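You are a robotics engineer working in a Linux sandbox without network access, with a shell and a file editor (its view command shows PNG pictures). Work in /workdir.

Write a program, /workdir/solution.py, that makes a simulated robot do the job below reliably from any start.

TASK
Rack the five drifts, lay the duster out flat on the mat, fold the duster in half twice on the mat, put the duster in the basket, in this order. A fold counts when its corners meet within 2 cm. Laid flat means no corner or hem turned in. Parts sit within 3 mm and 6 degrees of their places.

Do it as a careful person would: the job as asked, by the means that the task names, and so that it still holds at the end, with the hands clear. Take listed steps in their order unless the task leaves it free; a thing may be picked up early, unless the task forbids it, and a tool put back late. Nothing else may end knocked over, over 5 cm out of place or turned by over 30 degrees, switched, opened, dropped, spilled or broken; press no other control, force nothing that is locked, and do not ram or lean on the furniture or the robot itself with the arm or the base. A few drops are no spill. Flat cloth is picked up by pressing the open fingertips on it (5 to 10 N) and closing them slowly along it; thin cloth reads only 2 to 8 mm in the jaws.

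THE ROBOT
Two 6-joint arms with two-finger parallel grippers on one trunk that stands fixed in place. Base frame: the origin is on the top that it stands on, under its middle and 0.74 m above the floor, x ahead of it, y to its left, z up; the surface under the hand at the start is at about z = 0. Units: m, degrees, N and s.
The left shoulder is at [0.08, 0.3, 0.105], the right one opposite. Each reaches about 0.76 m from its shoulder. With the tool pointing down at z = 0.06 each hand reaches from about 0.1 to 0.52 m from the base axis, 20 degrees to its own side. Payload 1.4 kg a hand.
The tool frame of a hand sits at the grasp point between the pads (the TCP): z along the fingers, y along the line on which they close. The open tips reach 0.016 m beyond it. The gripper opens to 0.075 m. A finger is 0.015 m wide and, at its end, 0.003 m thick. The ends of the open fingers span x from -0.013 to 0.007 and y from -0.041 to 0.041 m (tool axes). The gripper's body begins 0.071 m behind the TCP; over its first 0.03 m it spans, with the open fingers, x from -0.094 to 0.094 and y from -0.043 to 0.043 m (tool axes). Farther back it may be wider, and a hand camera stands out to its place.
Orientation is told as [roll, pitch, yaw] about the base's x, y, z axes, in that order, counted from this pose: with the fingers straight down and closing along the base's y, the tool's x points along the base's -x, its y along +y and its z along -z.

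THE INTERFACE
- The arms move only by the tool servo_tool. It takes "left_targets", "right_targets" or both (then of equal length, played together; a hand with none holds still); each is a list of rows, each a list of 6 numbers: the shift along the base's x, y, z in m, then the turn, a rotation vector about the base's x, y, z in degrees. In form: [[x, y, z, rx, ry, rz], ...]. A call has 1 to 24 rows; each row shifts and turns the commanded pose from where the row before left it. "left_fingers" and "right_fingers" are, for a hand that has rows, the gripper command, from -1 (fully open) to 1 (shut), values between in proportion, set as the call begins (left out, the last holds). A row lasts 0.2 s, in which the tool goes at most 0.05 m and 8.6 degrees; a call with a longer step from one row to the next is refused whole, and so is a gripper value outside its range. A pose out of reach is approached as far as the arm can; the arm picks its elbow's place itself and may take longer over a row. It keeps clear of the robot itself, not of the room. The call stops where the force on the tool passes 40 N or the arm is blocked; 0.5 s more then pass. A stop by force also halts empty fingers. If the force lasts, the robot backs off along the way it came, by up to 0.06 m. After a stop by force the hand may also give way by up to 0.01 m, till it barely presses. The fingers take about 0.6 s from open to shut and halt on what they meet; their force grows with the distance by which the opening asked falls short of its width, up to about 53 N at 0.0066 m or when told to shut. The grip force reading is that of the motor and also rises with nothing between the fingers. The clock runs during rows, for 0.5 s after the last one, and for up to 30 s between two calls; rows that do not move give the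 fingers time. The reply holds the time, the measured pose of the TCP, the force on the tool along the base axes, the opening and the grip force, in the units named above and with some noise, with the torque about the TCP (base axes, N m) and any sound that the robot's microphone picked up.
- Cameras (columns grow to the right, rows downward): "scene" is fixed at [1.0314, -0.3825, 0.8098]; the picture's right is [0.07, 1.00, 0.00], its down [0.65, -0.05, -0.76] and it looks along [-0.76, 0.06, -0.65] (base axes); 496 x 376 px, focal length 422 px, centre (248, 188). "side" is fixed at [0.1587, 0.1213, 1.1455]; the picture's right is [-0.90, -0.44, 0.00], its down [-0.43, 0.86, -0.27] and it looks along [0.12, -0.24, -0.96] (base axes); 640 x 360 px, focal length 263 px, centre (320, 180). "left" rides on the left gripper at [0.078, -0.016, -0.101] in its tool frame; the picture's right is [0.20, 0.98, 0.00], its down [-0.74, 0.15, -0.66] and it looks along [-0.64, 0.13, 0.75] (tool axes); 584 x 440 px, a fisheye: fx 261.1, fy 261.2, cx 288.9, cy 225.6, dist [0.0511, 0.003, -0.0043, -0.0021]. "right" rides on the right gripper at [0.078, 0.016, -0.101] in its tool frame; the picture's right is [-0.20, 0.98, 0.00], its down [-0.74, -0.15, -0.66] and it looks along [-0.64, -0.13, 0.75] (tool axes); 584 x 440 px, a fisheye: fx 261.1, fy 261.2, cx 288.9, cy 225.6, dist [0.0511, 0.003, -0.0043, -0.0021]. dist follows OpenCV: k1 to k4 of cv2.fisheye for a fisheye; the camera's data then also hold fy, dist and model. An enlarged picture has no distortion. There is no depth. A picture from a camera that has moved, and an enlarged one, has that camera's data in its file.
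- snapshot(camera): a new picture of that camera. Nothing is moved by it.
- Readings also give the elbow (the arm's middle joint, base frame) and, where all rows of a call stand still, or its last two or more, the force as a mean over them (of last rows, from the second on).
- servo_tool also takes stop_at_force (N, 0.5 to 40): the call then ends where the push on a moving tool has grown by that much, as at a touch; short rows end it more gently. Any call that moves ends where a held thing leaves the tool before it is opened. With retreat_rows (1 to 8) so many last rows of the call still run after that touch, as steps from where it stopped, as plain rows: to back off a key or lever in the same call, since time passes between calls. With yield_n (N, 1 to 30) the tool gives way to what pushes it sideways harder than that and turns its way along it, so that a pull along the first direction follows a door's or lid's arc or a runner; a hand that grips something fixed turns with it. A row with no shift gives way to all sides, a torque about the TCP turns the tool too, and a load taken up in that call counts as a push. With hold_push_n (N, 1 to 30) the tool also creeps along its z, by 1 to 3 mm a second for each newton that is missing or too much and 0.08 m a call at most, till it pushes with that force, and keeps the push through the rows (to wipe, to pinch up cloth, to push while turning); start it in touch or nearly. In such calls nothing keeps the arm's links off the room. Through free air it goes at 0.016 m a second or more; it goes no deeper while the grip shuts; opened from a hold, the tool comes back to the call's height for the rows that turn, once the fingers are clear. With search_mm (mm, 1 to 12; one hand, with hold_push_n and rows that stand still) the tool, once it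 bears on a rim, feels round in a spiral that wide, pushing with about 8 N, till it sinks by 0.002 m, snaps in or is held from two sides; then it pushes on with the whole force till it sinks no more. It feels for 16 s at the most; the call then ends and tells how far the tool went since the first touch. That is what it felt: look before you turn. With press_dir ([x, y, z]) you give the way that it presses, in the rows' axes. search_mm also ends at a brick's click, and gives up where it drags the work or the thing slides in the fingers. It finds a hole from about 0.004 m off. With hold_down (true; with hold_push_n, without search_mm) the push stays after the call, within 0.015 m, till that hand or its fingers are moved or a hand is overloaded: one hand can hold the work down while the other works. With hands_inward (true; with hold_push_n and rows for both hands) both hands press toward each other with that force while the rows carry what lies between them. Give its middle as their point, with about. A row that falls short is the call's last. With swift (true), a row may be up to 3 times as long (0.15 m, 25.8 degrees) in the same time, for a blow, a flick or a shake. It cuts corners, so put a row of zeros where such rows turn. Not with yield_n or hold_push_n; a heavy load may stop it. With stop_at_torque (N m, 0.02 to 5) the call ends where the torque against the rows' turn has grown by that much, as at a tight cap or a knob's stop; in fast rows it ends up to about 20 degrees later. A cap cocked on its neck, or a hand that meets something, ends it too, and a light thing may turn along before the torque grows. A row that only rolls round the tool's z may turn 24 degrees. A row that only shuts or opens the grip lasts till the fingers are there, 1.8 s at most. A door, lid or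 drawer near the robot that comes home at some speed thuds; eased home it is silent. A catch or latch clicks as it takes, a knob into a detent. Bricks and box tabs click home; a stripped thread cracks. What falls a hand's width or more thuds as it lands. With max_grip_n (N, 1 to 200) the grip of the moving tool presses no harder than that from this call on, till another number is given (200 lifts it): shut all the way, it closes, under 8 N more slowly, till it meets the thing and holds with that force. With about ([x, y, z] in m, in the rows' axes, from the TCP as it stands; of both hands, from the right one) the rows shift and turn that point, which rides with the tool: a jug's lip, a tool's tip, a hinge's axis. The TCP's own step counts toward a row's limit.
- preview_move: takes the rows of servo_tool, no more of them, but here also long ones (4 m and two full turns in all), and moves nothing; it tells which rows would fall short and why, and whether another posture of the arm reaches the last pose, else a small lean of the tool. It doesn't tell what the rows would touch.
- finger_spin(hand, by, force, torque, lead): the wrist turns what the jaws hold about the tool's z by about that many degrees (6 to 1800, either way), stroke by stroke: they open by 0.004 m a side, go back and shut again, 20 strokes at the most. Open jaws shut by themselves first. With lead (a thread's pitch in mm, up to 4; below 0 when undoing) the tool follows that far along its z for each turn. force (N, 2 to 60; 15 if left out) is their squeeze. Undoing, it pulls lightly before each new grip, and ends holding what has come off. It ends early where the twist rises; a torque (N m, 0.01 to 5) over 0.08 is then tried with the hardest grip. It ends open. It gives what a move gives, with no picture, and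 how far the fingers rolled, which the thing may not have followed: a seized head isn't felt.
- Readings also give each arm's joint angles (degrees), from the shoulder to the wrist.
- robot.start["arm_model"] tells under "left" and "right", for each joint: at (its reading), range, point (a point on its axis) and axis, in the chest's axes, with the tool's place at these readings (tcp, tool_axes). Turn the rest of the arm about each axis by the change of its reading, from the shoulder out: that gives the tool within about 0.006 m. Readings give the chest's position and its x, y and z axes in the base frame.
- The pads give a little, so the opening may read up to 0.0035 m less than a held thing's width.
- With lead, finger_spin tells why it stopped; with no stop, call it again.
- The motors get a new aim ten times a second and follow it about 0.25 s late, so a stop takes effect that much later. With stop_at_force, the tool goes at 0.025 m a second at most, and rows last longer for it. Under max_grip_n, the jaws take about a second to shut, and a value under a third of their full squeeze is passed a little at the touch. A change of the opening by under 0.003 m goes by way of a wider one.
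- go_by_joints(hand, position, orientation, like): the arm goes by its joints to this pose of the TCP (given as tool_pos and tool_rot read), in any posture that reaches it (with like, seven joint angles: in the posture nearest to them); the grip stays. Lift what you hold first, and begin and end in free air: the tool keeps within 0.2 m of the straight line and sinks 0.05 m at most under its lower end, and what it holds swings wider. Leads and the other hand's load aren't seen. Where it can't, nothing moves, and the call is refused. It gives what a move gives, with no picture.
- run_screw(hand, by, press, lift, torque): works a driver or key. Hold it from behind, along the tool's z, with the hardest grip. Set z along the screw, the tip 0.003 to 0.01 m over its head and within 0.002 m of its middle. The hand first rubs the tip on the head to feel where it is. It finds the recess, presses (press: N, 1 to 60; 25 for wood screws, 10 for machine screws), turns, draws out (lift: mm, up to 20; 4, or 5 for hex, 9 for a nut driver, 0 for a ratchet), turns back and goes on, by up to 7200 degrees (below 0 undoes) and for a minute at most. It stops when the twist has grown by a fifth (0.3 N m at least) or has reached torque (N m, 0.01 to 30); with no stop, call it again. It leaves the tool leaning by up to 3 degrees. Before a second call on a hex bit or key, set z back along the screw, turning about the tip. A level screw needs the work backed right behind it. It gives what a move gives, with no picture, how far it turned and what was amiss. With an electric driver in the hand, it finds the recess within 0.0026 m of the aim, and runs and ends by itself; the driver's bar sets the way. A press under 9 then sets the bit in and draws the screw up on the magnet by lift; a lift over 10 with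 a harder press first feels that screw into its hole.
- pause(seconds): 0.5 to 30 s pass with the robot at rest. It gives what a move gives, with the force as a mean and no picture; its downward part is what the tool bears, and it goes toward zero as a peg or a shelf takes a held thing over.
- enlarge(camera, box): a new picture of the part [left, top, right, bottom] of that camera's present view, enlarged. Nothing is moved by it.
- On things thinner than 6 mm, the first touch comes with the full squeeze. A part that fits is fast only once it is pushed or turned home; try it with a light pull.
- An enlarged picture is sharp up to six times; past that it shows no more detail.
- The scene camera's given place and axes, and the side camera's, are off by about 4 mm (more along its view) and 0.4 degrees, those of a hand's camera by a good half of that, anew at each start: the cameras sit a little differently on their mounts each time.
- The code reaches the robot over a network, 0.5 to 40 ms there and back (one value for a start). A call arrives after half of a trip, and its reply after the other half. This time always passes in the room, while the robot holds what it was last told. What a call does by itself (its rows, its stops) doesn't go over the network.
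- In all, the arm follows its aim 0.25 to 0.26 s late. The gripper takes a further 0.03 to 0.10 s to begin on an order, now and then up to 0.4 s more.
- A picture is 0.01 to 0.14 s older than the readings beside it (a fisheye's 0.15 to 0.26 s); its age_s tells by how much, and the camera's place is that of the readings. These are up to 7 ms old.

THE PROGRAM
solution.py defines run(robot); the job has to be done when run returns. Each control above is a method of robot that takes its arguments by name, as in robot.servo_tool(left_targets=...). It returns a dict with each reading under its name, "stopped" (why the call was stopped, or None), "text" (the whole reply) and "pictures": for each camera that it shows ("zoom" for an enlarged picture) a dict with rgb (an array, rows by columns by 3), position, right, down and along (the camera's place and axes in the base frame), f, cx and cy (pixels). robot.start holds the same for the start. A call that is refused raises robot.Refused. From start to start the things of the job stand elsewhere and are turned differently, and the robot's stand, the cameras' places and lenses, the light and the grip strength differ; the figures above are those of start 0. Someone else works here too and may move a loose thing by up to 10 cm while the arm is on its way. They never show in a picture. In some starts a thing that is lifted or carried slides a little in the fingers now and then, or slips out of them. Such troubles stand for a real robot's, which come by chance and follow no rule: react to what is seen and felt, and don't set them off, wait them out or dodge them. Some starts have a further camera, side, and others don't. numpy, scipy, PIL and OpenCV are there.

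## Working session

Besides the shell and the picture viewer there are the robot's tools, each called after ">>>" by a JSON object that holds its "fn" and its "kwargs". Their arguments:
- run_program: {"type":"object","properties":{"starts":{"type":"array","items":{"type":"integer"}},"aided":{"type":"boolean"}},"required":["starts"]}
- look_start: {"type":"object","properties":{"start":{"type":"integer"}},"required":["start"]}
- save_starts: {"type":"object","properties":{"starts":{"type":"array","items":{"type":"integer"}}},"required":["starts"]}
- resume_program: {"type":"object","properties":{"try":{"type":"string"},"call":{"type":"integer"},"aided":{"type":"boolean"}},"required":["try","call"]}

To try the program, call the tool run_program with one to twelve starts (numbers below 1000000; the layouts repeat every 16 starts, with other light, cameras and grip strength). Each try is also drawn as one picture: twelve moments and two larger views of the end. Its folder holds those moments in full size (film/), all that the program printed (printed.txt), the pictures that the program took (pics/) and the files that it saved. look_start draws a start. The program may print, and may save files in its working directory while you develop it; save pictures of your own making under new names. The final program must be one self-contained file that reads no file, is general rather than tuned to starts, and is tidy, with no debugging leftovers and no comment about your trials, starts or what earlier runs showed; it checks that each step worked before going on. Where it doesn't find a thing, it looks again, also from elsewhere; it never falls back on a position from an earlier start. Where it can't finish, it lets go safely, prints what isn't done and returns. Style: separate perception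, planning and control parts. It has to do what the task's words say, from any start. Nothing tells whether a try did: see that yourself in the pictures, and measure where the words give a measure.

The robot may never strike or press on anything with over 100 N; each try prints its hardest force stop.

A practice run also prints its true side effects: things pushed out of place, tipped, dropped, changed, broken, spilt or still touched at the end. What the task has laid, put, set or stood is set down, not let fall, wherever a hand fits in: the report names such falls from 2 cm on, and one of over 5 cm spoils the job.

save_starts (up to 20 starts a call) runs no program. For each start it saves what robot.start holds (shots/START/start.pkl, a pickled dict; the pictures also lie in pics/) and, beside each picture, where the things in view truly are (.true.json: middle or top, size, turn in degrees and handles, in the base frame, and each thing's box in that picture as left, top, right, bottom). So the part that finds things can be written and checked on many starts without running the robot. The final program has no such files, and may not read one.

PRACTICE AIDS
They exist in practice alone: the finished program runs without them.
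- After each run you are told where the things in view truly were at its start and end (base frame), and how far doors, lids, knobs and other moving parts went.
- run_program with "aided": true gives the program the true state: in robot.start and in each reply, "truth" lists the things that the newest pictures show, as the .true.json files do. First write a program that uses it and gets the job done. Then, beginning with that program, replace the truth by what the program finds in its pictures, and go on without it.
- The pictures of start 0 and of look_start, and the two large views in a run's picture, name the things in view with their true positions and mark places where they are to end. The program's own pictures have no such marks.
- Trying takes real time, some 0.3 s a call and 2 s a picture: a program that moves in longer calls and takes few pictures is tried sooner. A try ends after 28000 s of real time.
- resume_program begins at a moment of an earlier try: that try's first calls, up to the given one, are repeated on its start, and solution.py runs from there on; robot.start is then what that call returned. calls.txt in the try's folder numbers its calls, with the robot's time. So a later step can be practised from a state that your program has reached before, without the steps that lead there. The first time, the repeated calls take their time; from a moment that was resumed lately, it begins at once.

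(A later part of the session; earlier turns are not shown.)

```bash
cd /workdir; cat src/40_drifts.py src/45_duster.py src/60_paths.py
```

```text
# ======================================================================================
# Perception: the drifts
# ======================================================================================

DRIFT_LENGTH, BAND_WIDTH, CHAMFER = 0.05, 0.0152, 0.0007
ARC_POINTS, FACE_POINTS = 22, 16
DRIFT_NAMES = ("red", "purple", "blue", "green", "orange")
BAND_TINTS = np.array([[0.9, -0.28], [0.18, 0.45], [-0.6, 0.37], [-0.74, -0.65], [0.55, -0.95]])
OTHER_TINTS = np.array([[0.24, -0.35], [0.36, -0.56], [0.22, -1.15], [0.2, -0.85], [-0.35, -0.22], [0.0, 0.0], [-0.1, 0.1]])


class Drift(NamedTuple):
    """A drift: its rank by width, its centre and the direction from there to its upper face."""
    index: int
    centre: np.ndarray
    axis: np.ndarray

    @property
    def radius(self):
        return DRIFT_WIDTHS[self.index] / 2

    @property
    def head(self):
        return self.centre + DRIFT_LENGTH / 2 * self.axis

    @property
    def foot(self):
        return self.centre - DRIFT_LENGTH / 2 * self.axis

    def end_for_end(self):
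        return self._replace(axis=-self.axis)

    def in_tool(self, pose):
        return Drift(self.index, pose.to_local(self.centre), self.axis @ pose.axes)

    def in_base(self, pose):
        return Drift(self.index, pose.at(self.centre), pose.axes @ self.axis)


def plane_axes(normal):
    """Two unit vectors, as rows, at right angles to a normal and to each other."""
    first = unit(np.cross(normal, np.eye(3)[np.abs(normal).argmin(axis=-1)]))
    return np.stack([first, np.cross(normal, first)], axis=-2)


def tint(rgb):
    """The logarithms of red and of blue against green."""
    return np.log((rgb[..., ::2] + 6.0) / (rgb[..., 1:2] + 6.0))


class Paints:
    """Tells the drifts' bands and bright faces in a view, allowing for its light and its colour cast."""

    def __init__(self, view):
        self.view = view
        rgb = view.rgb[::4, ::4]
        table = np.median(np.vstack([rgb[is_table(rgb)], np.tile(TABLE_COLOUR, (20, 1))]), axis=0)
        self.light, self.cast = table[1], 0.7 * (tint(table) - tint(TABLE_COLOUR))
        self.smooth = cv2.GaussianBlur(view.rgb, (0, 0), 0.7)
        tints = (tint(self.smooth) - self.cast).astype(np.float32)
        self.misfits = np.array([np.hypot(tints[..., 0] - a, tints[..., 1] - b) for a, b in [*BAND_TINTS, *OTHER_TINTS]])

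    def band(self, index):
        """For each pixel, from 0 to 1, how much it looks like this drift's band."""
        return np.clip(0.5 + (np.delete(self.misfits, index, axis=0).min(axis=0) - self.misfits[index]) / 0.4, 0, 1)

    def polished(self):
        return (self.misfits[-2] < 0.19) & (self.smooth[..., 1] > 0.8 * self.light)


def mantle(drift, eye, angles, heights):
    """Points of a drift's side, by their angle from the line that faces the eye, and the outward normals there."""
    side = unit(np.cross(drift.axis, eye - drift.centre))[..., None, :]
    axis = drift.axis[..., None, :]
    cos, sin = column(heading(angles).T)
    normals = cos * np.cross(side, axis) + sin * side
    return drift.centre[..., None, :] + drift.radius * normals + column(heights) * axis, normals


def agreement(drifts, view, band, polished):
    """How well each of many guesses at one drift agrees with the maps of a view; about 1 for a full match."""
    def mean(image, points):
        return read_at(image, view.project(points)).mean(axis=-1)

    angles, heights, _ = box_points((-55, -18, 18, 55), (-1, 1), (0,)).T
    on, off = (mantle(drifts, view.position, angles, share * BAND_WIDTH * heights)[0] for share in (0.3, 0.75))
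    flanks, outward = mantle(drifts, view.position, np.array([-90, 90]), np.zeros(2))
    rim, spokes = mantle(drifts, view.position, np.arange(0, 360, 45), np.full(8, DRIFT_LENGTH / 2))
    facing = dot(unit(view.position - drifts.centre), drifts.axis)
    banded = mean(band, on) - 0.7 * mean(band, off) - 0.4 * mean(band, flanks + 0.003 * outward)
    bright = mean(polished, rim - 0.002 * spokes) - mean(polished, rim + 0.003 * spokes)
    return np.minimum(3 * (1 - facing ** 2), 1) * banded + np.clip(2 * facing, 0, 0.5) * bright


def band_rays(view, band):
    """Rays through the largest patches of a band's colour."""
    count, _, stats, middles = cv2.connectedComponentsWithStats((band > 0.6).astype(np.uint8))
    return view.rays(middles[sorted(range(1, count), key=lambda i: -stats[i, cv2.CC_STAT_AREA])[:6]])


def likelihood(drifts):
    """A small bonus for guesses at a drift that stands or lies as it would when left alone."""
    height, upness = drifts.centre[:, 2], drifts.axis[:, 2]
    stands = (upness > 0.998) & (np.abs(height - DRIFT_LENGTH / 2 - 0.004) < 0.006)
    lies = (upness < 0.1) & (np.abs(height - drifts.radius - 0.002) < 0.005)
    return 0.25 * stands + 0.1 * lies - 2.0 * height - (np.abs(height - 0.033) > 0.036 - drifts.radius)


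def at_rest(drift):
    """The drift set exactly on its foot or its side, if it nearly stands or lies on the table."""
    if drift.axis[2] > 0.97 and drift.centre[2] < DRIFT_LENGTH / 2 + 0.004:
        return Drift(drift.index, at_height(drift.centre, DRIFT_LENGTH / 2), UP)
    if drift.axis[2] < 0.25 and drift.centre[2] < drift.radius + 0.004:
        return Drift(drift.index, at_height(drift.centre, drift.radius), unit(at_height(drift.axis, 0.0)))
    return drift


def find_drift(index, paints):
    """How much these views support the best guess at a drift, standing or not, and that guess."""
    maps = [(paint.view, paint.band(index) * paint.view.clear, paint.polished() * paint.view.clear) for paint in paints]
    rays = [(view.position, ray) for view, band, _ in maps for ray in band_rays(view, band)]
    centres = [at_height(meet_level(eye, ray, z) + 0.35 * DRIFT_WIDTHS[index] * unit(ray[:2]), z)
               for eye, ray in rays for z in np.arange(0.009, 0.055, 0.004)]
    centres = [centre for centre in centres if length(centre[:2] - FOOT[RIGHT]) < 0.8]
    if not centres:
        return 0.0, None
    axes = np.vstack([UP, at_height(heading(np.arange(0, 180, 20)), 0.0), unit(at_height(heading(np.arange(0, 360, 45)), 1.0))])
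    guesses = Drift(index, np.repeat(centres, len(axes), axis=0), np.tile(axes, (len(centres), 1)))
    random = np.random.default_rng(0)
    for spread in (1.0, 0.6, 0.4, 0.2, 0.0):
        scores = sum(agreement(guesses, *view_maps) for view_maps in maps) + likelihood(guesses)
        best = np.repeat(np.argsort(-scores)[:4 + int(30 * spread)], 60)
        steps = spread * random.normal(size=(2, len(best), 3)) * (random.random((2, len(best), 1)) < [[[0.9]], [[0.4]]])
        axes = unit(guesses.axis[best] + 0.25 * steps[1])
        guesses = Drift(index, guesses.centre[best] + 0.004 * steps[0], np.where(axes[:, 2:] < 0, -axes, axes))
    return scores.max(), at_rest(Drift(index, guesses.centre[0], guesses.axis[0]))


def drift_outline(drift, eye):
    """Points on the two arcs of a drift's band and round its face, with the ways out of and along each edge."""
    angles, heights, _ = box_points(np.linspace(-55, 55, ARC_POINTS // 2), (-1, 1), (0,)).T
    arcs, normals = mantle(drift, eye, angles, BAND_WIDTH / 2 * heights)
    rim, spokes = mantle(drift, eye, np.linspace(60, 300, FACE_POINTS), np.full(FACE_POINTS, DRIFT_LENGTH / 2))
    return (np.vstack([arcs, rim - CHAMFER * spokes]), np.vstack([column(heights) * drift.axis, spokes]),
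            np.cross(drift.axis, np.vstack([normals, spokes])))


def outline_marks(drift, paints, search):
    """For each point of the outline: the normal of the plane through the eye and the edge seen there, and if one is."""
    view = paints.view
    points, outward, along = drift_outline(drift, view.position)
    step = max(0.0002, 0.4 * length(drift.centre - view.position) / view.focal[0])
    offsets = np.arange(-search - 6 * step, search + 6 * step, step)
    sideways = unit(np.cross(points - view.position, along))
    sideways *= column(np.sign(dot(sideways, outward)))
    pixels = view.project(points[:, None] + column(offsets) * sideways[:, None])
    rgb = read_at(view.rgb, pixels)
    likeness = np.vstack([-read_at(paints.misfits[drift.index], pixels[:ARC_POINTS]),
                          np.log(rgb[ARC_POINTS:].min(axis=-1) / paints.light + 0.01) - 0.3])
    inner, outer = np.roll(likeness, 6, axis=1), np.roll(likeness, -6, axis=1)
    fits = (inner - outer > 0.15) & (inner > -0.55) & (read_at(view.clear, pixels) > 0.99)
    fits[:, :6] = fits[:, -6:] = False
    offset, strength = peak_offsets(fits * length(ndimage.gaussian_filter1d(rgb, 1.5, axis=1, order=1)), offsets)
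    strength[ARC_POINTS:] *= unit(view.position - drift.head) @ drift.axis > 0.2
    return unit(np.cross(points + column(offset) * sideways - view.position, along)), strength > 1.0


def fitted(drift, paints, doubt, search):
    """The drift fitted to its outline in one view, or None where the view does not show it within `search`.

    `doubt` tells how far off the given drift may be: across its axis, along it, and in tilt.
    """
    eye, plane = paints.view.position, plane_axes(drift.axis)
    blur = max(0.0003, 0.7 * length(drift.centre - eye) / paints.view.focal[0])

    def changed(x):
        return Drift(drift.index, drift.centre + doubt[0] * x[:2] @ plane + doubt[1] * x[2] * drift.axis,
                     unit(drift.axis + np.radians(doubt[2]) * x[3:] @ plane))

    def misfit(x):
        gaps = dot(drift_outline(changed(x), eye)[0] - eye, normals)[seen] / blur
        return np.append(gaps / (1 + (gaps / scale) ** 2) ** 0.4, x)

    x = np.zeros(5)
    for reach, scale in ((search, 3.0), (0.003, 2.0), (0.0012, 1.0)):
        normals, seen = outline_marks(changed(x), paints, reach)
        x = least_squares(misfit, x).x
    return changed(x) if np.sum(np.abs(misfit(x)[:-5]) < 1) > 0.3 * len(seen) else None


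def is_there(drift, paints):
    """Whether half or more of the views that show its place show the drift there."""
    votes = []
    for paint in paints:
        if paint.view.look_up(drift_outline(drift, paint.view.position)[0])[1].mean() > 0.7:
            seen = fitted(drift, paint, (0.0007, 0.004, 1.0), 0.004)
            face = drift.head + at_height(0.6 * drift.radius * heading(np.arange(0, 360, 30)), 0.0)
            votes.append(seen is not None and length(seen.head - drift.head) < 0.0035
                         and read_at(paint.polished(), paint.view.project(face)).mean() > 0.6)
    return 2 * sum(votes) >= max(len(votes), 1)


# ======================================================================================
# Perception: the duster
# ======================================================================================

DUSTER_SIDE = 0.305
CLOTH_LEVEL = MAT_TOP + 0.002
TIP_RADIUS = 0.035


def is_duster(rgb):
    return (yellowness(rgb) > 0.27) & (greenness(rgb) < 0.02)


def duster_mask(views, places, z, witnesses=1):
    """Where at level z enough views show the duster, and none shows the mat or the table."""
    seen = bare = 0
    for view in views:
        rgb, shown = view.look_up(at_height(places, z))
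        seen, bare = seen + (shown & is_duster(rgb)), bare + (shown & ~is_duster(rgb) & (rgb[..., 0] < 150))
    return (seen >= witnesses) & (bare == 0)


class Tip(NamedTuple):
    """A point where the outline sticks out. Cloth covers a quarter of a disc round a right-angled one."""
    point: np.ndarray
    inward: np.ndarray
    cover: float
    rim_index: int


class Outline:
    """The duster as seen from above."""

    def __init__(self, chart, mask):
        self.chart, self.mask = chart, mask
        self.cells = chart.places()[mask]
        self.middle = self.cells.mean(axis=0)
        self.area = len(self.cells) * (chart.cell / DUSTER_SIDE) ** 2
        pixels = max(cv2.findContours(mask.astype(np.uint8), cv2.RETR_EXTERNAL, cv2.CHAIN_APPROX_NONE)[0], key=len)[:, 0]
        self.rim = chart.place(pixels)
        disc = length(Chart.around(np.zeros(2), TIP_RADIUS, chart.cell).places()) < TIP_RADIUS
        cover = read_at(mean_over(mask, disc), pixels) + np.linspace(0, 1e-5, len(pixels))
        sharpest = (cover == ndimage.minimum_filter1d(cover, int(0.07 / chart.cell), mode="wrap")) & (cover < 0.46)
        self.tips = [Tip(self.rim[i], self.inward_at(self.rim[i]), cover[i], i) for i in np.flatnonzero(sharpest)]

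    def inward_at(self, point):
        return unit(self.cells[length(self.cells - point) < 1.3 * TIP_RADIUS].mean(axis=0) - point)

    def rim_between(self, first, second):
        """The shorter stretch of the rim from one tip to another."""
        steps = int(wrap(second.rim_index - first.rim_index, len(self.rim)))
        return self.rim.take(first.rim_index + np.sign(steps) * np.arange(abs(steps) + 1), axis=0, mode="wrap")

    def bend_between(self, first, second):
        """How far the rim strays from the straight line between two tips."""
        return np.abs((self.rim_between(first, second) - first.point) @ across(unit(second.point - first.point))).max()

    def still_lies_at(self, point, view):
        """Whether a later view shows the duster round this point as it lay."""
        near = length(self.chart.places() - point) < 0.06
        rgb, shown = view.look_up(at_height(self.chart.places()[near], CLOTH_LEVEL))
        then, now = self.mask[near][shown], is_duster(rgb)[shown]
        return np.sum(then & ~now) <= 0.35 * then.sum() and np.sum(now & ~then) <= 0.6 * np.sum(~then)


def find_duster(views, mat, rack):
    """The duster's outline in these views, or None."""
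    chart = Chart(mat.frame.centre - [0.27, 0.36], mat.frame.centre + [0.3, 0.36], 0.0015)
    places = chart.places()
    mask = duster_mask(views, places, CLOTH_LEVEL)
    for z in (0.012, 0.02):
        mask |= duster_mask(views, places, z, witnesses=3)
    mask &= rack.beyond(places) > 0.012
    mask = ndimage.binary_opening(ndimage.binary_fill_holes(ndimage.binary_closing(mask, iterations=2)))
    labels, count = ndimage.label(mask)
    sizes = np.bincount(labels[mask], minlength=1)
    return Outline(chart, labels == sizes.argmax()) if sizes.max() * chart.cell ** 2 > 0.004 else None


# ======================================================================================
# Planning: paths
# ======================================================================================

JOINT_SPARE = 7.0
BODY_SPARE, ARM_SPARE = 0.028, 0.038
SWING_POSES = 12


def hardship(hand, poses):
    """Zero for poses that the arm takes with room to spare; grows with what is missing."""
    return (np.maximum(JOINT_SPARE - joint_room(hand, poses), 0.0)
            + 400 * np.maximum(BODY_SPARE - gap_to_body(hand, poses), 0.0))


def crowding(poses):
    """Zero where the two arms, at these poses, have room between them; grows with what is missing."""
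    return 400 * np.maximum(ARM_SPARE - gap_between_arms(poses), 0.0)


def shifted(poses, shift):
    return {hand: pose.moved(shift) for hand, pose in poses.items()}


def holding_pose(hand, tip, axes):
    """The pose that puts the fingertips at `tip`, as near to the given axes as the arm can take it."""
    lean, towards, twist = box_points(range(0, 90, 6), range(0, 360, 30), range(-90, 91, 15)).T
    options = Pose.placing(TIP, tip, leaning(lean, towards + arm_bearing(hand, tip)) @ turn(column(twist) * UP) @ axes)
    return options.item(np.argmin(30 * hardship(hand, options) + lean + 0.7 * np.abs(twist)))


def within_reach(hand, pose):
    """The pose with the fingers leant away from the shoulder, no more than the arm needs to get there."""
    options = Pose.placing(TIP, pose.at(TIP), leaning(np.arange(100.0), arm_bearing(hand, pose.position)) @ pose.axes)
    return options.item(np.minimum(joint_room(hand, options), JOINT_SPARE - 1).argmax())


def straight(hand, *poses, count=8):
    """Poses along the straight lines from the first pose through the others."""
    return [within_reach(hand, start.changed(share * start.step_to(end)))
            for start, end in zip(poses, poses[1:]) for share in np.arange(1, count + 1) / count]


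def steered(paths, resting):
    """The paths with the tools turned about their fingertips, smoothly and no more than is needed for room.

    A hand without a path stays at its pose in `resting`.
    """
    stacks = {hand: Pose.stacked(path) for hand, path in paths.items()}
    count = len(next(iter(paths.values())))

    def turned(x):
        return {hand: Pose.placing(TIP, stack.at(TIP), turn(turns) @ stack.axes)
                for (hand, stack), turns in zip(stacks.items(), x.reshape(count, -1, 3).swapaxes(0, 1))}

    def misfit(x):
        poses, turns = {**resting, **turned(x)}, x.reshape(count, -1)
        lacks = np.stack([crowding(poses), *(hardship(hand, poses[hand]) for hand in paths)], axis=1)
        return np.hstack([15 * lacks, 0.5 * turns, 2 * np.diff(turns, axis=0, prepend=0)]).ravel()

    x = np.zeros(3 * count * len(paths))
    if misfit(x).max() > 10:
        links = np.kron(np.eye(count) + np.eye(count, k=-1), np.ones((1 + 7 * len(paths), 3 * len(paths))))
        x = least_squares(misfit, x, jac_sparsity=links, x_scale=20.0, ftol=1e-3, max_nfev=25).x
    return {hand: [stack.item(i) for i in range(count)] for hand, stack in turned(x).items()}


def swing(hand, start, end, other):
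    """Poses along a curve of the joints from start to end that keeps clear of the body and the other arm.

    `other` is the pose of the other hand. The fingertips stay as high as at the lower end.
    """
    first, last = joint_angles(hand, start), joint_angles(hand, end)
    floor = min(start.at(TIP)[2], end.at(TIP)[2]) - 0.005
    share = column(np.linspace(0, 1, SWING_POSES + 1)[1:-1])
    bows = np.random.default_rng(0).normal(size=(200, 1, 6)) * np.linspace(0, 50, 200)[:, None, None]
    for tried in (bows[:1], bows):
        courses = first + share * (last - first) + 4 * share * (1 - share) * tried
        poses = tool_pose(hand, np.clip(courses, JOINT_LOW + JOINT_SPARE, JOINT_HIGH - JOINT_SPARE))
        room = np.min([gap_to_body(hand, poses) - BODY_SPARE, poses.at(TIP)[..., 2] - floor,
                       gap_between_arms({hand: poses, OTHER[hand]: other}) - ARM_SPARE], axis=0)
        missing = np.maximum(-room, 0.0).sum(axis=1)
        if missing[0] < 0.005:
            break
    best = np.argmin(3000 * missing + length(tried[:, 0]))
    return [poses.item((best, i)) for i in range(len(share))] + [end]


def swings(starts, goals):
    """Moves, each a path for one hand or both, that take the hands from `starts` to `goals` without meeting."""
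    plans = []
    for order in itertools.permutations(goals):
        poses, paths, room = dict(starts), {}, ARM_SPARE
        for hand in order:
            paths[hand] = swing(hand, starts[hand], goals[hand], poses[OTHER[hand]])
            room = min(room, gap_between_arms({**poses, hand: Pose.stacked(paths[hand])}).min())
            poses[hand] = goals[hand]
        if len(paths) == 1 or gap_between_arms({hand: Pose.stacked(paths[hand]) for hand in HANDS}).min() > ARM_SPARE:
            return [paths]
        plans.append((room, [{hand: paths[hand]} for hand in order]))
    return max(plans, key=lambda plan: plan[0])[1]


def timed(courses, speed):
    """For each hand's course of joint angles, the angles after each row of a move that starts and ends gently."""
    def resampled(course, shares):
        return np.stack([np.interp(shares, np.linspace(0, 1, len(course)), joint) for joint in course.T], axis=1)

    shares = np.linspace(0, 1, 200)
    times = []
    for hand, course in courses.items():
        angles = resampled(course, shares)
        steps = tool_pose(hand, angles[:-1]).step_to(tool_pose(hand, angles[1:]))
        times += [length(steps[:, :3]) / speed, length(steps[:, 3:]) / 40.0, np.abs(np.diff(angles, axis=0)).max(axis=1) / 60.0]
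    clock = np.append(0.0, np.cumsum(np.max(times, axis=0) + 1e-6))
    for count in itertools.count(2):
        pace = np.minimum(np.minimum(np.arange(1, count + 1) / 2, np.arange(count, 0, -1) ** 1.5 / 8), 1.0)
        if 0.2 * pace.sum() >= clock[-1]:
            moments = np.interp(np.cumsum(pace) / pace.sum() * clock[-1], clock, shares)
            return {hand: resampled(course, moments) for hand, course in courses.items()}
```

```bash
cd /workdir; cat src/62_drift_plans.py src/64_cloth_plans.py src/70_control.py
```

```text
# ======================================================================================
# Planning: how to hold a drift
# ======================================================================================

GRIP_BELOW_HEAD = 0.011
WIDE_MARGIN, NARROW_MARGIN = 0.02, 0.01
WANTED_CLEARANCE = 0.012
SLANTS_TO_RACK, SLANT_TO_STAND = (-8, 38), 60


def obstacles(drifts, rack):
    """Balls (x, y, z, radius) that stand for these drifts and the rack's tubes."""
    balls = [[*(drift.centre + share * (DRIFT_LENGTH / 2 - 0.7 * drift.radius) * drift.axis), drift.radius]
             for drift in drifts for share in (-0.5, 0.3, 1.0)]
    tubes = [[*rack.socket(i), rack.LIP - 0.8 * bore - 0.003, bore + rack.WALL] for i, bore in enumerate(rack.BORES)]
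    return np.array(balls + tubes)


def clearance(hand, poses, opening, balls):
    """The room between the hand, at each of these poses, and the balls or the table."""
    parts = hand_parts(opening)[:3] + camera_parts(hand)[:1]
    local = np.vstack([points_within(corners, count) for corners, count in zip(parts, (9, 9, 4, 3))])
    points = poses.position[:, None] + local @ np.swapaxes(poses.axes, -1, -2)
    gaps = [length(points - ball[:3]).min(axis=1) - ball[3] for ball in balls]
    return np.min(gaps + [(points[..., 2] + np.where(local[:, 2] > 0, 0.011, 0.004)).min(axis=1)], axis=0)


def awkwardness(hand, poses, opening, balls):
    """Zero where the hand can come down to these poses with room to spare."""
    cost = 30 * hardship(hand, poses) + 10 * hardship(hand, poses.moved(0.04 * UP))
    easy = cost < cost.min() + 400
    lacking = 1000 * np.maximum(WANTED_CLEARANCE - clearance(hand, poses.item(easy), opening, balls), 0.0)
    cost[easy] += 3 * lacking + lacking ** 2
    return np.where(easy, cost, np.inf)


def sideways(hand, poses):
    """How far the jaws are turned from the way that the arm points."""
    return np.abs(wrap(bearing(poses.axes[..., 1]) - 90 - arm_bearing(hand, poses.position)))


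def slant(held):
    """The lean of the fingers when the drift that they hold, given in tool axes, is upright."""
    return np.degrees(np.arctan2(-held.axis[0], -held.axis[2]))


def bringing(start, end):
    """The shortest turn that takes one direction to another."""
    return Rotation.align_vectors([end], [start])[0].as_matrix()


def grasp_for(hand, drift, balls):
    """The best grasp of a drift: its cost, its pose, and the drift with its head at the end that is held."""
    pads = np.array([-0.003, 0.0, np.interp(drift.centre[2], (0.008, 0.018), (0.012, 0.005))])
    slants = range(0, 46, 3) if drift.axis[2] > 0.99 else (-90, -72, -55, -40, -20, 0, 15, 30, 42, 55, 72, 90)
    yaw, lean, _ = box_points(range(0, 360, 10), slants, (0,)).T
    further_moves = ((lean < SLANTS_TO_RACK[0]) | (lean > SLANTS_TO_RACK[1])) + 2.0 * (np.abs(lean) > SLANT_TO_STAND)
    grasps = []
    for way in [drift] if drift.axis[2] > 0.5 else [drift, drift.end_for_end()]:
        axes = bringing(UP, way.axis) @ attitude(yaw + bearing(way.axis), lean)
        below_head = np.where(np.abs(lean) > SLANT_TO_STAND, DRIFT_LENGTH * (0.5 - 0.3 * way.axis[2]), GRIP_BELOW_HEAD)
        options = Pose.placing(pads, way.head - column(below_head) * way.axis, axes)
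        cost = (awkwardness(hand, options, 2 * drift.radius + WIDE_MARGIN, balls) + 0.2 * sideways(hand, options)
                + np.abs(lean) + 60 * further_moves)
        grasps.append((cost.min(), options.item(cost.argmin()), way))
    return min(grasps, key=lambda grasp: grasp[0])


def best_of(hand, options, held, balls):
    cost = awkwardness(hand, options, 2 * held.radius + NARROW_MARGIN, balls) + 0.2 * sideways(hand, options)
    return options.item(cost.argmin())


def standing_pose(hand, held, foot, balls):
    """The best pose that stands a drift, given in tool axes, with its foot at this point."""
    axes = attitude(np.arange(0, 360, 5), np.full(72, np.clip(slant(held), -49, 49)))
    return best_of(hand, Pose.placing(held.foot, foot, axes), held, balls)


def plumbed(pose, held, foot):
    """The pose nearest to this one that has the held drift exactly upright, with its foot at this point."""
    return Pose.placing(held.foot, foot, bringing(pose.axes @ held.axis, UP) @ pose.axes)


def regrasp_pose(hand, held, rack, balls):
    """A pose that leaves a drift beside the rack for a better grasp: upright, or else lying across the arm."""
    spots = rack.frame.to_base(box_points(np.arange(-0.04, 0.17, 0.02), np.arange(-0.2, 0.07, 0.02), (0,)))
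    room = np.minimum((length(spots[:, None] - balls[:, :2]) - balls[:, 3]).min(axis=1), rack.beyond(spots) + 0.01)
    spot = spots[np.argmax(5 * np.minimum(room, 0.06) - length(spots - FOOT[hand]))]
    if abs(slant(held)) <= SLANT_TO_STAND:
        return standing_pose(hand, held, at_height(spot, 0.0), balls)
    axes = attitude(arm_bearing(hand, spot) + np.array([-100, 100]), np.full(2, wrap(slant(held) - 90, 180)))
    return best_of(hand, Pose.placing(held.centre, at_height(spot, held.radius), axes), held, balls)


def overlooking(hand, towards):
    """A pose from which the hand's camera overlooks the table at this bearing from the arm's foot."""
    return within_reach(hand, Pose(at_height(FOOT[hand] + 0.33 * heading(towards), 0.2), attitude(towards, 20.0)))


def clamped(loose):
    """A drift, given in tool axes, as it sits once the jaws have shut on it."""
    return Drift(loose.index, loose.centre * [1, 0, 1], unit(loose.axis * [1, 0, 1]))


# ======================================================================================
# Planning: how to hold and lay the duster
# ======================================================================================

LOOKOUT = {RIGHT: [-47, -40, 112, 79, 74, 105], LEFT: [43, 0, 70, 65, 57, 58]}
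NEAREST_CLOTH = FOOT[RIGHT][0] + 0.06
RELEASE_HEIGHT = 0.012


def lookout(hand, mat):
    """A pose from which the hand's camera overlooks the mat."""
    aside = mat.frame.centre[1] - FOOT[RIGHT][1] + 0.02 if hand == LEFT else 0.0
    return tool_pose(hand, LOOKOUT[hand]).moved(np.array([0.0, aside, 0.0]))


def work_line(mat):
    """The y of the line on the mat about which both hands can lay the duster."""
    return max(mat.frame.centre[1] - 0.06, FOOT[RIGHT][1] + 0.02)


class Grip(NamedTuple):
    """How a hand pinches the cloth at a tip of its outline."""
    tip: Tip
    pose: Pose
    opening: float
    cost: float

    @property
    def yaw(self):
        return bearing(self.pose.axes[:, 1]) - 90

    @property
    def spot(self):
        return self.pose.at(TIP)[:2]


def grip_at(hand, tip, other, aim=None):
    """The best pinch at a tip: where the arm can, the jaws close across it.

    `other` is the other hand's pose; `aim` is the yaw that suits the move to come.
    """
    roll, lean, _ = box_points(range(-115, 116, 10), range(-20, 41, 5), (0,)).T
    yaw = arm_bearing(hand, tip.point) + roll
    askew = np.abs(wrap(yaw - bearing(tip.inward), 180)) / 90
    spots = tip.point + column(0.022 + 0.009 * askew) * tip.inward
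    options = Pose.placing(TIP, at_height(spots, CLOTH_LEVEL + 0.0001 * np.abs(lean)), attitude(yaw, lean))
    cost = (30 * (hardship(hand, options) + hardship(hand, options.moved(0.03 * UP)) + crowding({hand: options, OTHER[hand]: other}))
            + 70 * askew + 0.7 * np.abs(lean) + 0.1 * np.abs(roll) + (0 if aim is None else 0.3 * np.abs(wrap(yaw - aim))))
    best = cost.argmin()
    return Grip(tip, options.item(best), 0.055 + 0.017 * askew[best], cost[best])


def grips_at(tips, mat, aims):
    """The best pinches of both hands at once, each at its tip."""
    pairs = []
    for first, second in (HANDS, HANDS[::-1]):
        grip = grip_at(first, tips[first], lookout(second, mat).moved(UP), aims[first])
        pairs.append({first: grip, second: grip_at(second, tips[second], grip.pose, aims[second])})
    return min(pairs, key=cost_of)


def cost_of(grips):
    return sum(grip.cost for grip in grips.values())


def holding_at(hand, xy, z, yaw):
    return holding_pose(hand, at_height(xy, z), attitude(yaw))


class Move(NamedTuple):
    """A way to move the duster: pinches, then stretches of stations, each a pose for every hand that holds."""
    kind: str
    grips: dict
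    stretches: list


def drawing_out(tip, mat):
    """The move that hangs the duster from one tip and trails it across the mat, which draws out the opposite corner."""
    start, end = mat.frame.centre + [0.18, -0.33], mat.frame.centre + [0.01, 0.17]
    yaw = max(bearing(start - end), arm_bearing(RIGHT, end) - 100)
    grip = grip_at(RIGHT, tip, lookout(LEFT, mat), bearing(tip.inward))
    above = (grip.spot + mat.frame.centre + [0.18, -0.1]) / 2
    up = [(above, 0.25, yaw + wrap(grip.yaw - yaw) / 2), (start + [0.0, 0.1], 0.42, yaw), (start, 0.45, yaw)]
    down = [(start + share * (end - start), z, yaw) for share, z in ((0.08, 0.37), (0.45, 0.16), (0.85, 0.04), (1.0, RELEASE_HEIGHT))]
    return Move("tip", {RIGHT: grip}, [[{RIGHT: holding_at(RIGHT, *station)} for station in way] for way in (up, down)])


def laying(kind, grips, mat, span, drop, start, end):
    """The move that hangs the duster between both hands at x = `start` and trails it onto the mat towards x = `end`."""
    apart = grips[LEFT].spot - grips[RIGHT].spot
    swivel, way, middle = wrap(90 - bearing(apart)), np.sign(end - start), (grips[LEFT].spot + grips[RIGHT].spot) / 2

    def station(centre, z, share=1.0):
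        half = heading(90 - (1 - share) * swivel) * min(span, length(apart) + share * (span - length(apart))) / 2
        return {hand: holding_at(hand, centre - MIRROR[hand] * half, z, grip.yaw + share * swivel) for hand, grip in grips.items()}

    y = work_line(mat)
    up = [station(middle + share * ([start, y] - middle), rise * (drop + 0.03), share)
          for share, rise in ((0.2, 0.45), (0.6, 0.85), (1.0, 1.0))]
    down = [station(np.array([x, y]), z) for x, z in ((start + 0.02 * way, drop - 0.04), (end - 0.05 * way, 0.05), (end, RELEASE_HEIGHT))]
    return Move(kind, grips, [up, down])


def grips_for_laying(left, right, mat):
    swivel = wrap(90 - bearing(left.point - right.point))
    return grips_at({LEFT: left, RIGHT: right}, mat, {LEFT: -60 - swivel, RIGHT: -30 - swivel})


def laying_by_diagonal(outline, mat):
    """The move that lays the duster as a triangle, held by two opposite corners, or None."""
    options = [grips_for_laying(left, right, mat) for left, right in itertools.permutations(outline.tips, 2)
               if length(left.point - right.point) > 0.365 and max(left.cover, right.cover) < 0.36]
    grips = min(options, key=cost_of, default=None)
    if grips is None or cost_of(grips) > 300:
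        return None
    return laying("diagonal", grips, mat, min(length(grips[LEFT].spot - grips[RIGHT].spot) + 0.015, 0.385), 0.22, 0.44, 0.17)


def laying_by_edge(outline, mat):
    """The move that lays the duster open, held by two corners with a straight edge between them, or None."""
    options = []
    for left, right in itertools.permutations(outline.tips, 2):
        bend = outline.bend_between(left, right)
        if 0.255 < length(left.point - right.point) < 0.33 and max(left.cover, right.cover) < 0.34 and bend < 0.025:
            grips = grips_for_laying(left, right, mat)
            options.append((cost_of(grips) + 4000 * bend + 2000 * abs(length(left.point - right.point) - DUSTER_SIDE), grips))
    _, grips = min(options, key=lambda option: option[0], default=(0, None))
    if grips is None or cost_of(grips) > 300:
        return None
    outward = (outline.middle - grips[RIGHT].spot) @ across(grips[LEFT].spot - grips[RIGHT].spot) > 0
    start, end = (0.15, 0.44) if outward else (0.47, NEAREST_CLOTH + 0.02)
    return laying("edge", grips, mat, min(length(grips[LEFT].spot - grips[RIGHT].spot), 0.26), 0.29, start, end)


def tip_to_draw(outline, last_held, random):
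    """The tip that is most likely a corner; the one held last is passed over."""
    def doubt(tip):
        return (tip.cover - 0.5 * length(tip.point - outline.middle) + 0.02 * random.normal()
                + 0.3 * (length(tip.point - last_held) < 0.08) + 5 * max(0.16 - length(tip.point - FOOT[RIGHT]), 0.0))

    return min(outline.tips, key=doubt)


# ======================================================================================
# Control
# ======================================================================================

FAST, SLOW, CREEP = 0.2, 0.1, 0.03
TRAVEL_HEIGHT = 0.1
JOINT_LAG = np.array([0.35, 1.15, 1.15, 1.1, 0.8, 0.8])


class Arm:
    """One arm: what it reads, where it truly is, and how far friction keeps each joint behind its command."""

    def __init__(self, hand, reply):
        self.hand = hand
        self.error = ArmError(hand)
        self.lag = JOINT_LAG.copy()
        self.lead = np.zeros(6)
        self.take_readings(reply)

    def take_readings(self, reply):
        axes = Rotation.from_euler("xyz", reply[f"{self.hand}_tool_rot"], degrees=True).as_matrix() @ FINGERS_DOWN
        self.read = Pose(np.array(reply[f"{self.hand}_tool_pos"]), axes)
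        self.angles = joint_angles(self.hand, self.read)
        self.opening = reply[f"{self.hand}_grip_width"]

    @property
    def pose(self):
        return self.read.changed(self.error.of_tool(self.read))

    def angles_for(self, pose):
        """What the joints read when the tool truly is at this pose."""
        read = pose
        for _ in range(3):
            read = pose.changed(-self.error.of_tool(read))
        return np.clip(joint_angles(self.hand, read), JOINT_LOW + [2, 2, -8, 2, 2, 2], JOINT_HIGH - 3)

    def commands_for(self, course):
        """The joint commands, from the present one on, that lead the joints along a course in spite of friction."""
        lead, commands = self.lead, [self.angles + self.lead]
        for angles, change in zip(course, np.diff(course, axis=0, prepend=[self.angles])):
            lead = np.clip(lead + 60 * change * np.abs(change), -self.lag, self.lag)
            commands.append(angles + lead)
        return np.array(commands)

    def note_move(self, reply, commands, free):
        """Takes in the reply to these commands; a move through free air shows how great the lags are."""
        before, lead_before = self.angles, self.lead
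        self.take_readings(reply)
        self.error.forget_play(np.abs(self.angles - before))
        lead = np.zeros(6) if reply["stopped"] else commands[-1] - self.angles
        if free:
            turned_back = (lead * lead_before < -0.2 * self.lag ** 2) & ((self.angles - before) * lead > 0.1 * self.lag)
            self.lag = np.clip(self.lag + 0.4 * turned_back * (np.abs(lead) - self.lag), 0.6 * JOINT_LAG, 1.4 * JOINT_LAG)
        self.lead = np.clip(lead, -self.lag, self.lag)


class Rig:
    """The robot, moved in true poses and giving pictures that are tied to the table."""

    def __init__(self, robot):
        self.robot = robot
        self.arms = {hand: Arm(hand, robot.start) for hand in HANDS}
        self.fixed = {name: View(picture) for name, picture in robot.start["pictures"].items() if name not in HANDS}
        self.slab = None

    def pose(self, hand):
        return self.arms[hand].pose

    def poses(self):
        return {hand: self.pose(hand) for hand in HANDS}

    def opening(self, hand):
        return self.arms[hand].opening

    def servo(self, rows, opening, **options):
        """Sends each hand's rows; `opening` is None, one width for all of these hands or a width for each."""
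        for hand in rows:
            options[f"{hand}_targets"] = np.asarray(rows[hand], float).tolist()
            if opening is not None:
                width = opening[hand] if isinstance(opening, dict) else opening
                options[f"{hand}_fingers"] = float(np.clip(1 - 2 * width / JAW_SPAN, -1, 1))
        return self.robot.servo_tool(**options)

    def move(self, paths, speed=FAST, opening=None, free=True, **options):
        """Takes each hand through its poses. Returns whether the move ran to its end."""
        courses = {hand: np.array([self.arms[hand].angles, *map(self.arms[hand].angles_for, path)])
                   for hand, path in paths.items()}
        commands = {hand: self.arms[hand].commands_for(course) for hand, course in timed(courses, speed).items()}
        commands = in_short_rows(commands)
        for first in range(0, len(next(iter(commands.values()))) - 1, 24):
            part = {hand: angles[first:first + 25] for hand, angles in commands.items()}
            reply = self.servo({hand: rows_along(hand, angles) for hand, angles in part.items()}, opening, **options)
            for hand, angles in part.items():
                self.arms[hand].note_move(reply, angles, free)
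            if reply["stopped"] or any(np.abs(part[hand][-1] - self.arms[hand].angles).max() > 8 for hand in part):
                return False
        return True

    def line(self, *stations, speed=SLOW, **options):
        """Takes the hands straight from station to station, each a pose for every hand that moves."""
        now = self.poses()
        paths = {hand: straight(hand, now[hand], *(station[hand] for station in stations), count=2 + 6 // len(stations))
                 for hand in stations[0]}
        return self.move(steered(paths, now), speed, **options)

    def travel(self, goals, opening=None):
        """Takes the hands to their goals, over all that lies on the table."""
        def raised(poses):
            return {hand: within_reach(hand, pose.moved(max(TRAVEL_HEIGHT - pose.at(TIP)[2], 0.0) * UP))
                    for hand, pose in poses.items()}

        now = self.poses()
        above_now, above_goals = raised({hand: now[hand] for hand in goals}), raised(goals)
        return all(self.move({hand: straight(hand, now[hand], above_now[hand], count=3) + path
                              + straight(hand, above_goals[hand], goals[hand], count=3)
                              for hand, path in paths.items()}, opening=opening)
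                   for paths in swings({**now, **above_now}, above_goals))

    def settle(self, goals, within=0.002, tries=3):
        """Corrects what is left between the hands, in free air, and their goals."""
        for _ in range(tries):
            off = {hand: [goal] for hand, goal in goals.items() if length(goal.at(TIP) - self.pose(hand).at(TIP)) > within}
            if not off:
                break
            self.move(off, CREEP)

    def hold(self, hands, rows=1, opening=None, **options):
        """Keeps the hands' commands as they are for some rows, as for the fingers to move."""
        reply = self.servo({hand: np.zeros((rows, 6)) for hand in hands}, opening, **options)
        for hand in hands:
            self.arms[hand].take_readings(reply)

    def tie_to(self, slab):
        """Has all further pictures tied to this slab, or to none."""
        self.slab = slab
        for arm in self.arms.values():
            arm.error.loosen()

    def view(self, camera, picture):
        view = View(picture)
        view.hide(TRUNK_PARTS)
        for hand, arm in self.arms.items():
            view.hide(arm_parts(hand, arm.read if hand == camera else arm.pose, arm.opening, hand != camera))
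        if camera in HANDS:
            self.arms[camera].error.learn(view, self.arms[camera].read, self.slab)
        elif self.slab:
            tie(view, self.slab, view.position, np.zeros(6), np.diag(np.repeat([0.008, 1.1], 3) ** 2))
        return view

    def look(self, hand):
        return self.view(hand, self.robot.snapshot(camera=hand)["pictures"][hand])

    def look_closer(self, camera, point, radius):
        """An enlarged view of what lies within `radius` of a point."""
        whole = self.look(camera) if camera in HANDS else self.fixed[camera]
        size = np.array(whole.clear.shape[::-1])
        pixels = whole.project(point + at_height(radius * heading(np.arange(0, 360, 30)), 0.0))
        half = min((np.ptp(pixels, axis=0) / size).max(), 1.0) * size / 2
        middle = np.clip((pixels.min(axis=0) + pixels.max(axis=0)) / 2, half, size - half)
        box = np.append(middle - half, middle + half).round().astype(int).tolist()
        return self.view(camera, self.robot.enlarge(camera=camera, box=box)["pictures"]["zoom"])


def rows_along(hand, angles):
    return tool_pose(hand, angles[:-1]).step_to(tool_pose(hand, angles[1:]))


def in_short_rows(commands):
    """Each hand's joint commands, with more put in wherever a row would be too long for the robot."""
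    rows = np.array([rows_along(hand, angles) for hand, angles in commands.items()])
    pieces = 1 + np.maximum(length(rows[..., :3]) / 0.049, length(rows[..., 3:]) / 8.4).max(axis=0).astype(int)
    return {hand: np.vstack([angles[:1], *(np.linspace(a, b, n + 1)[1:] for a, b, n in zip(angles, angles[1:], pieces))])
            for hand, angles in commands.items()}
```

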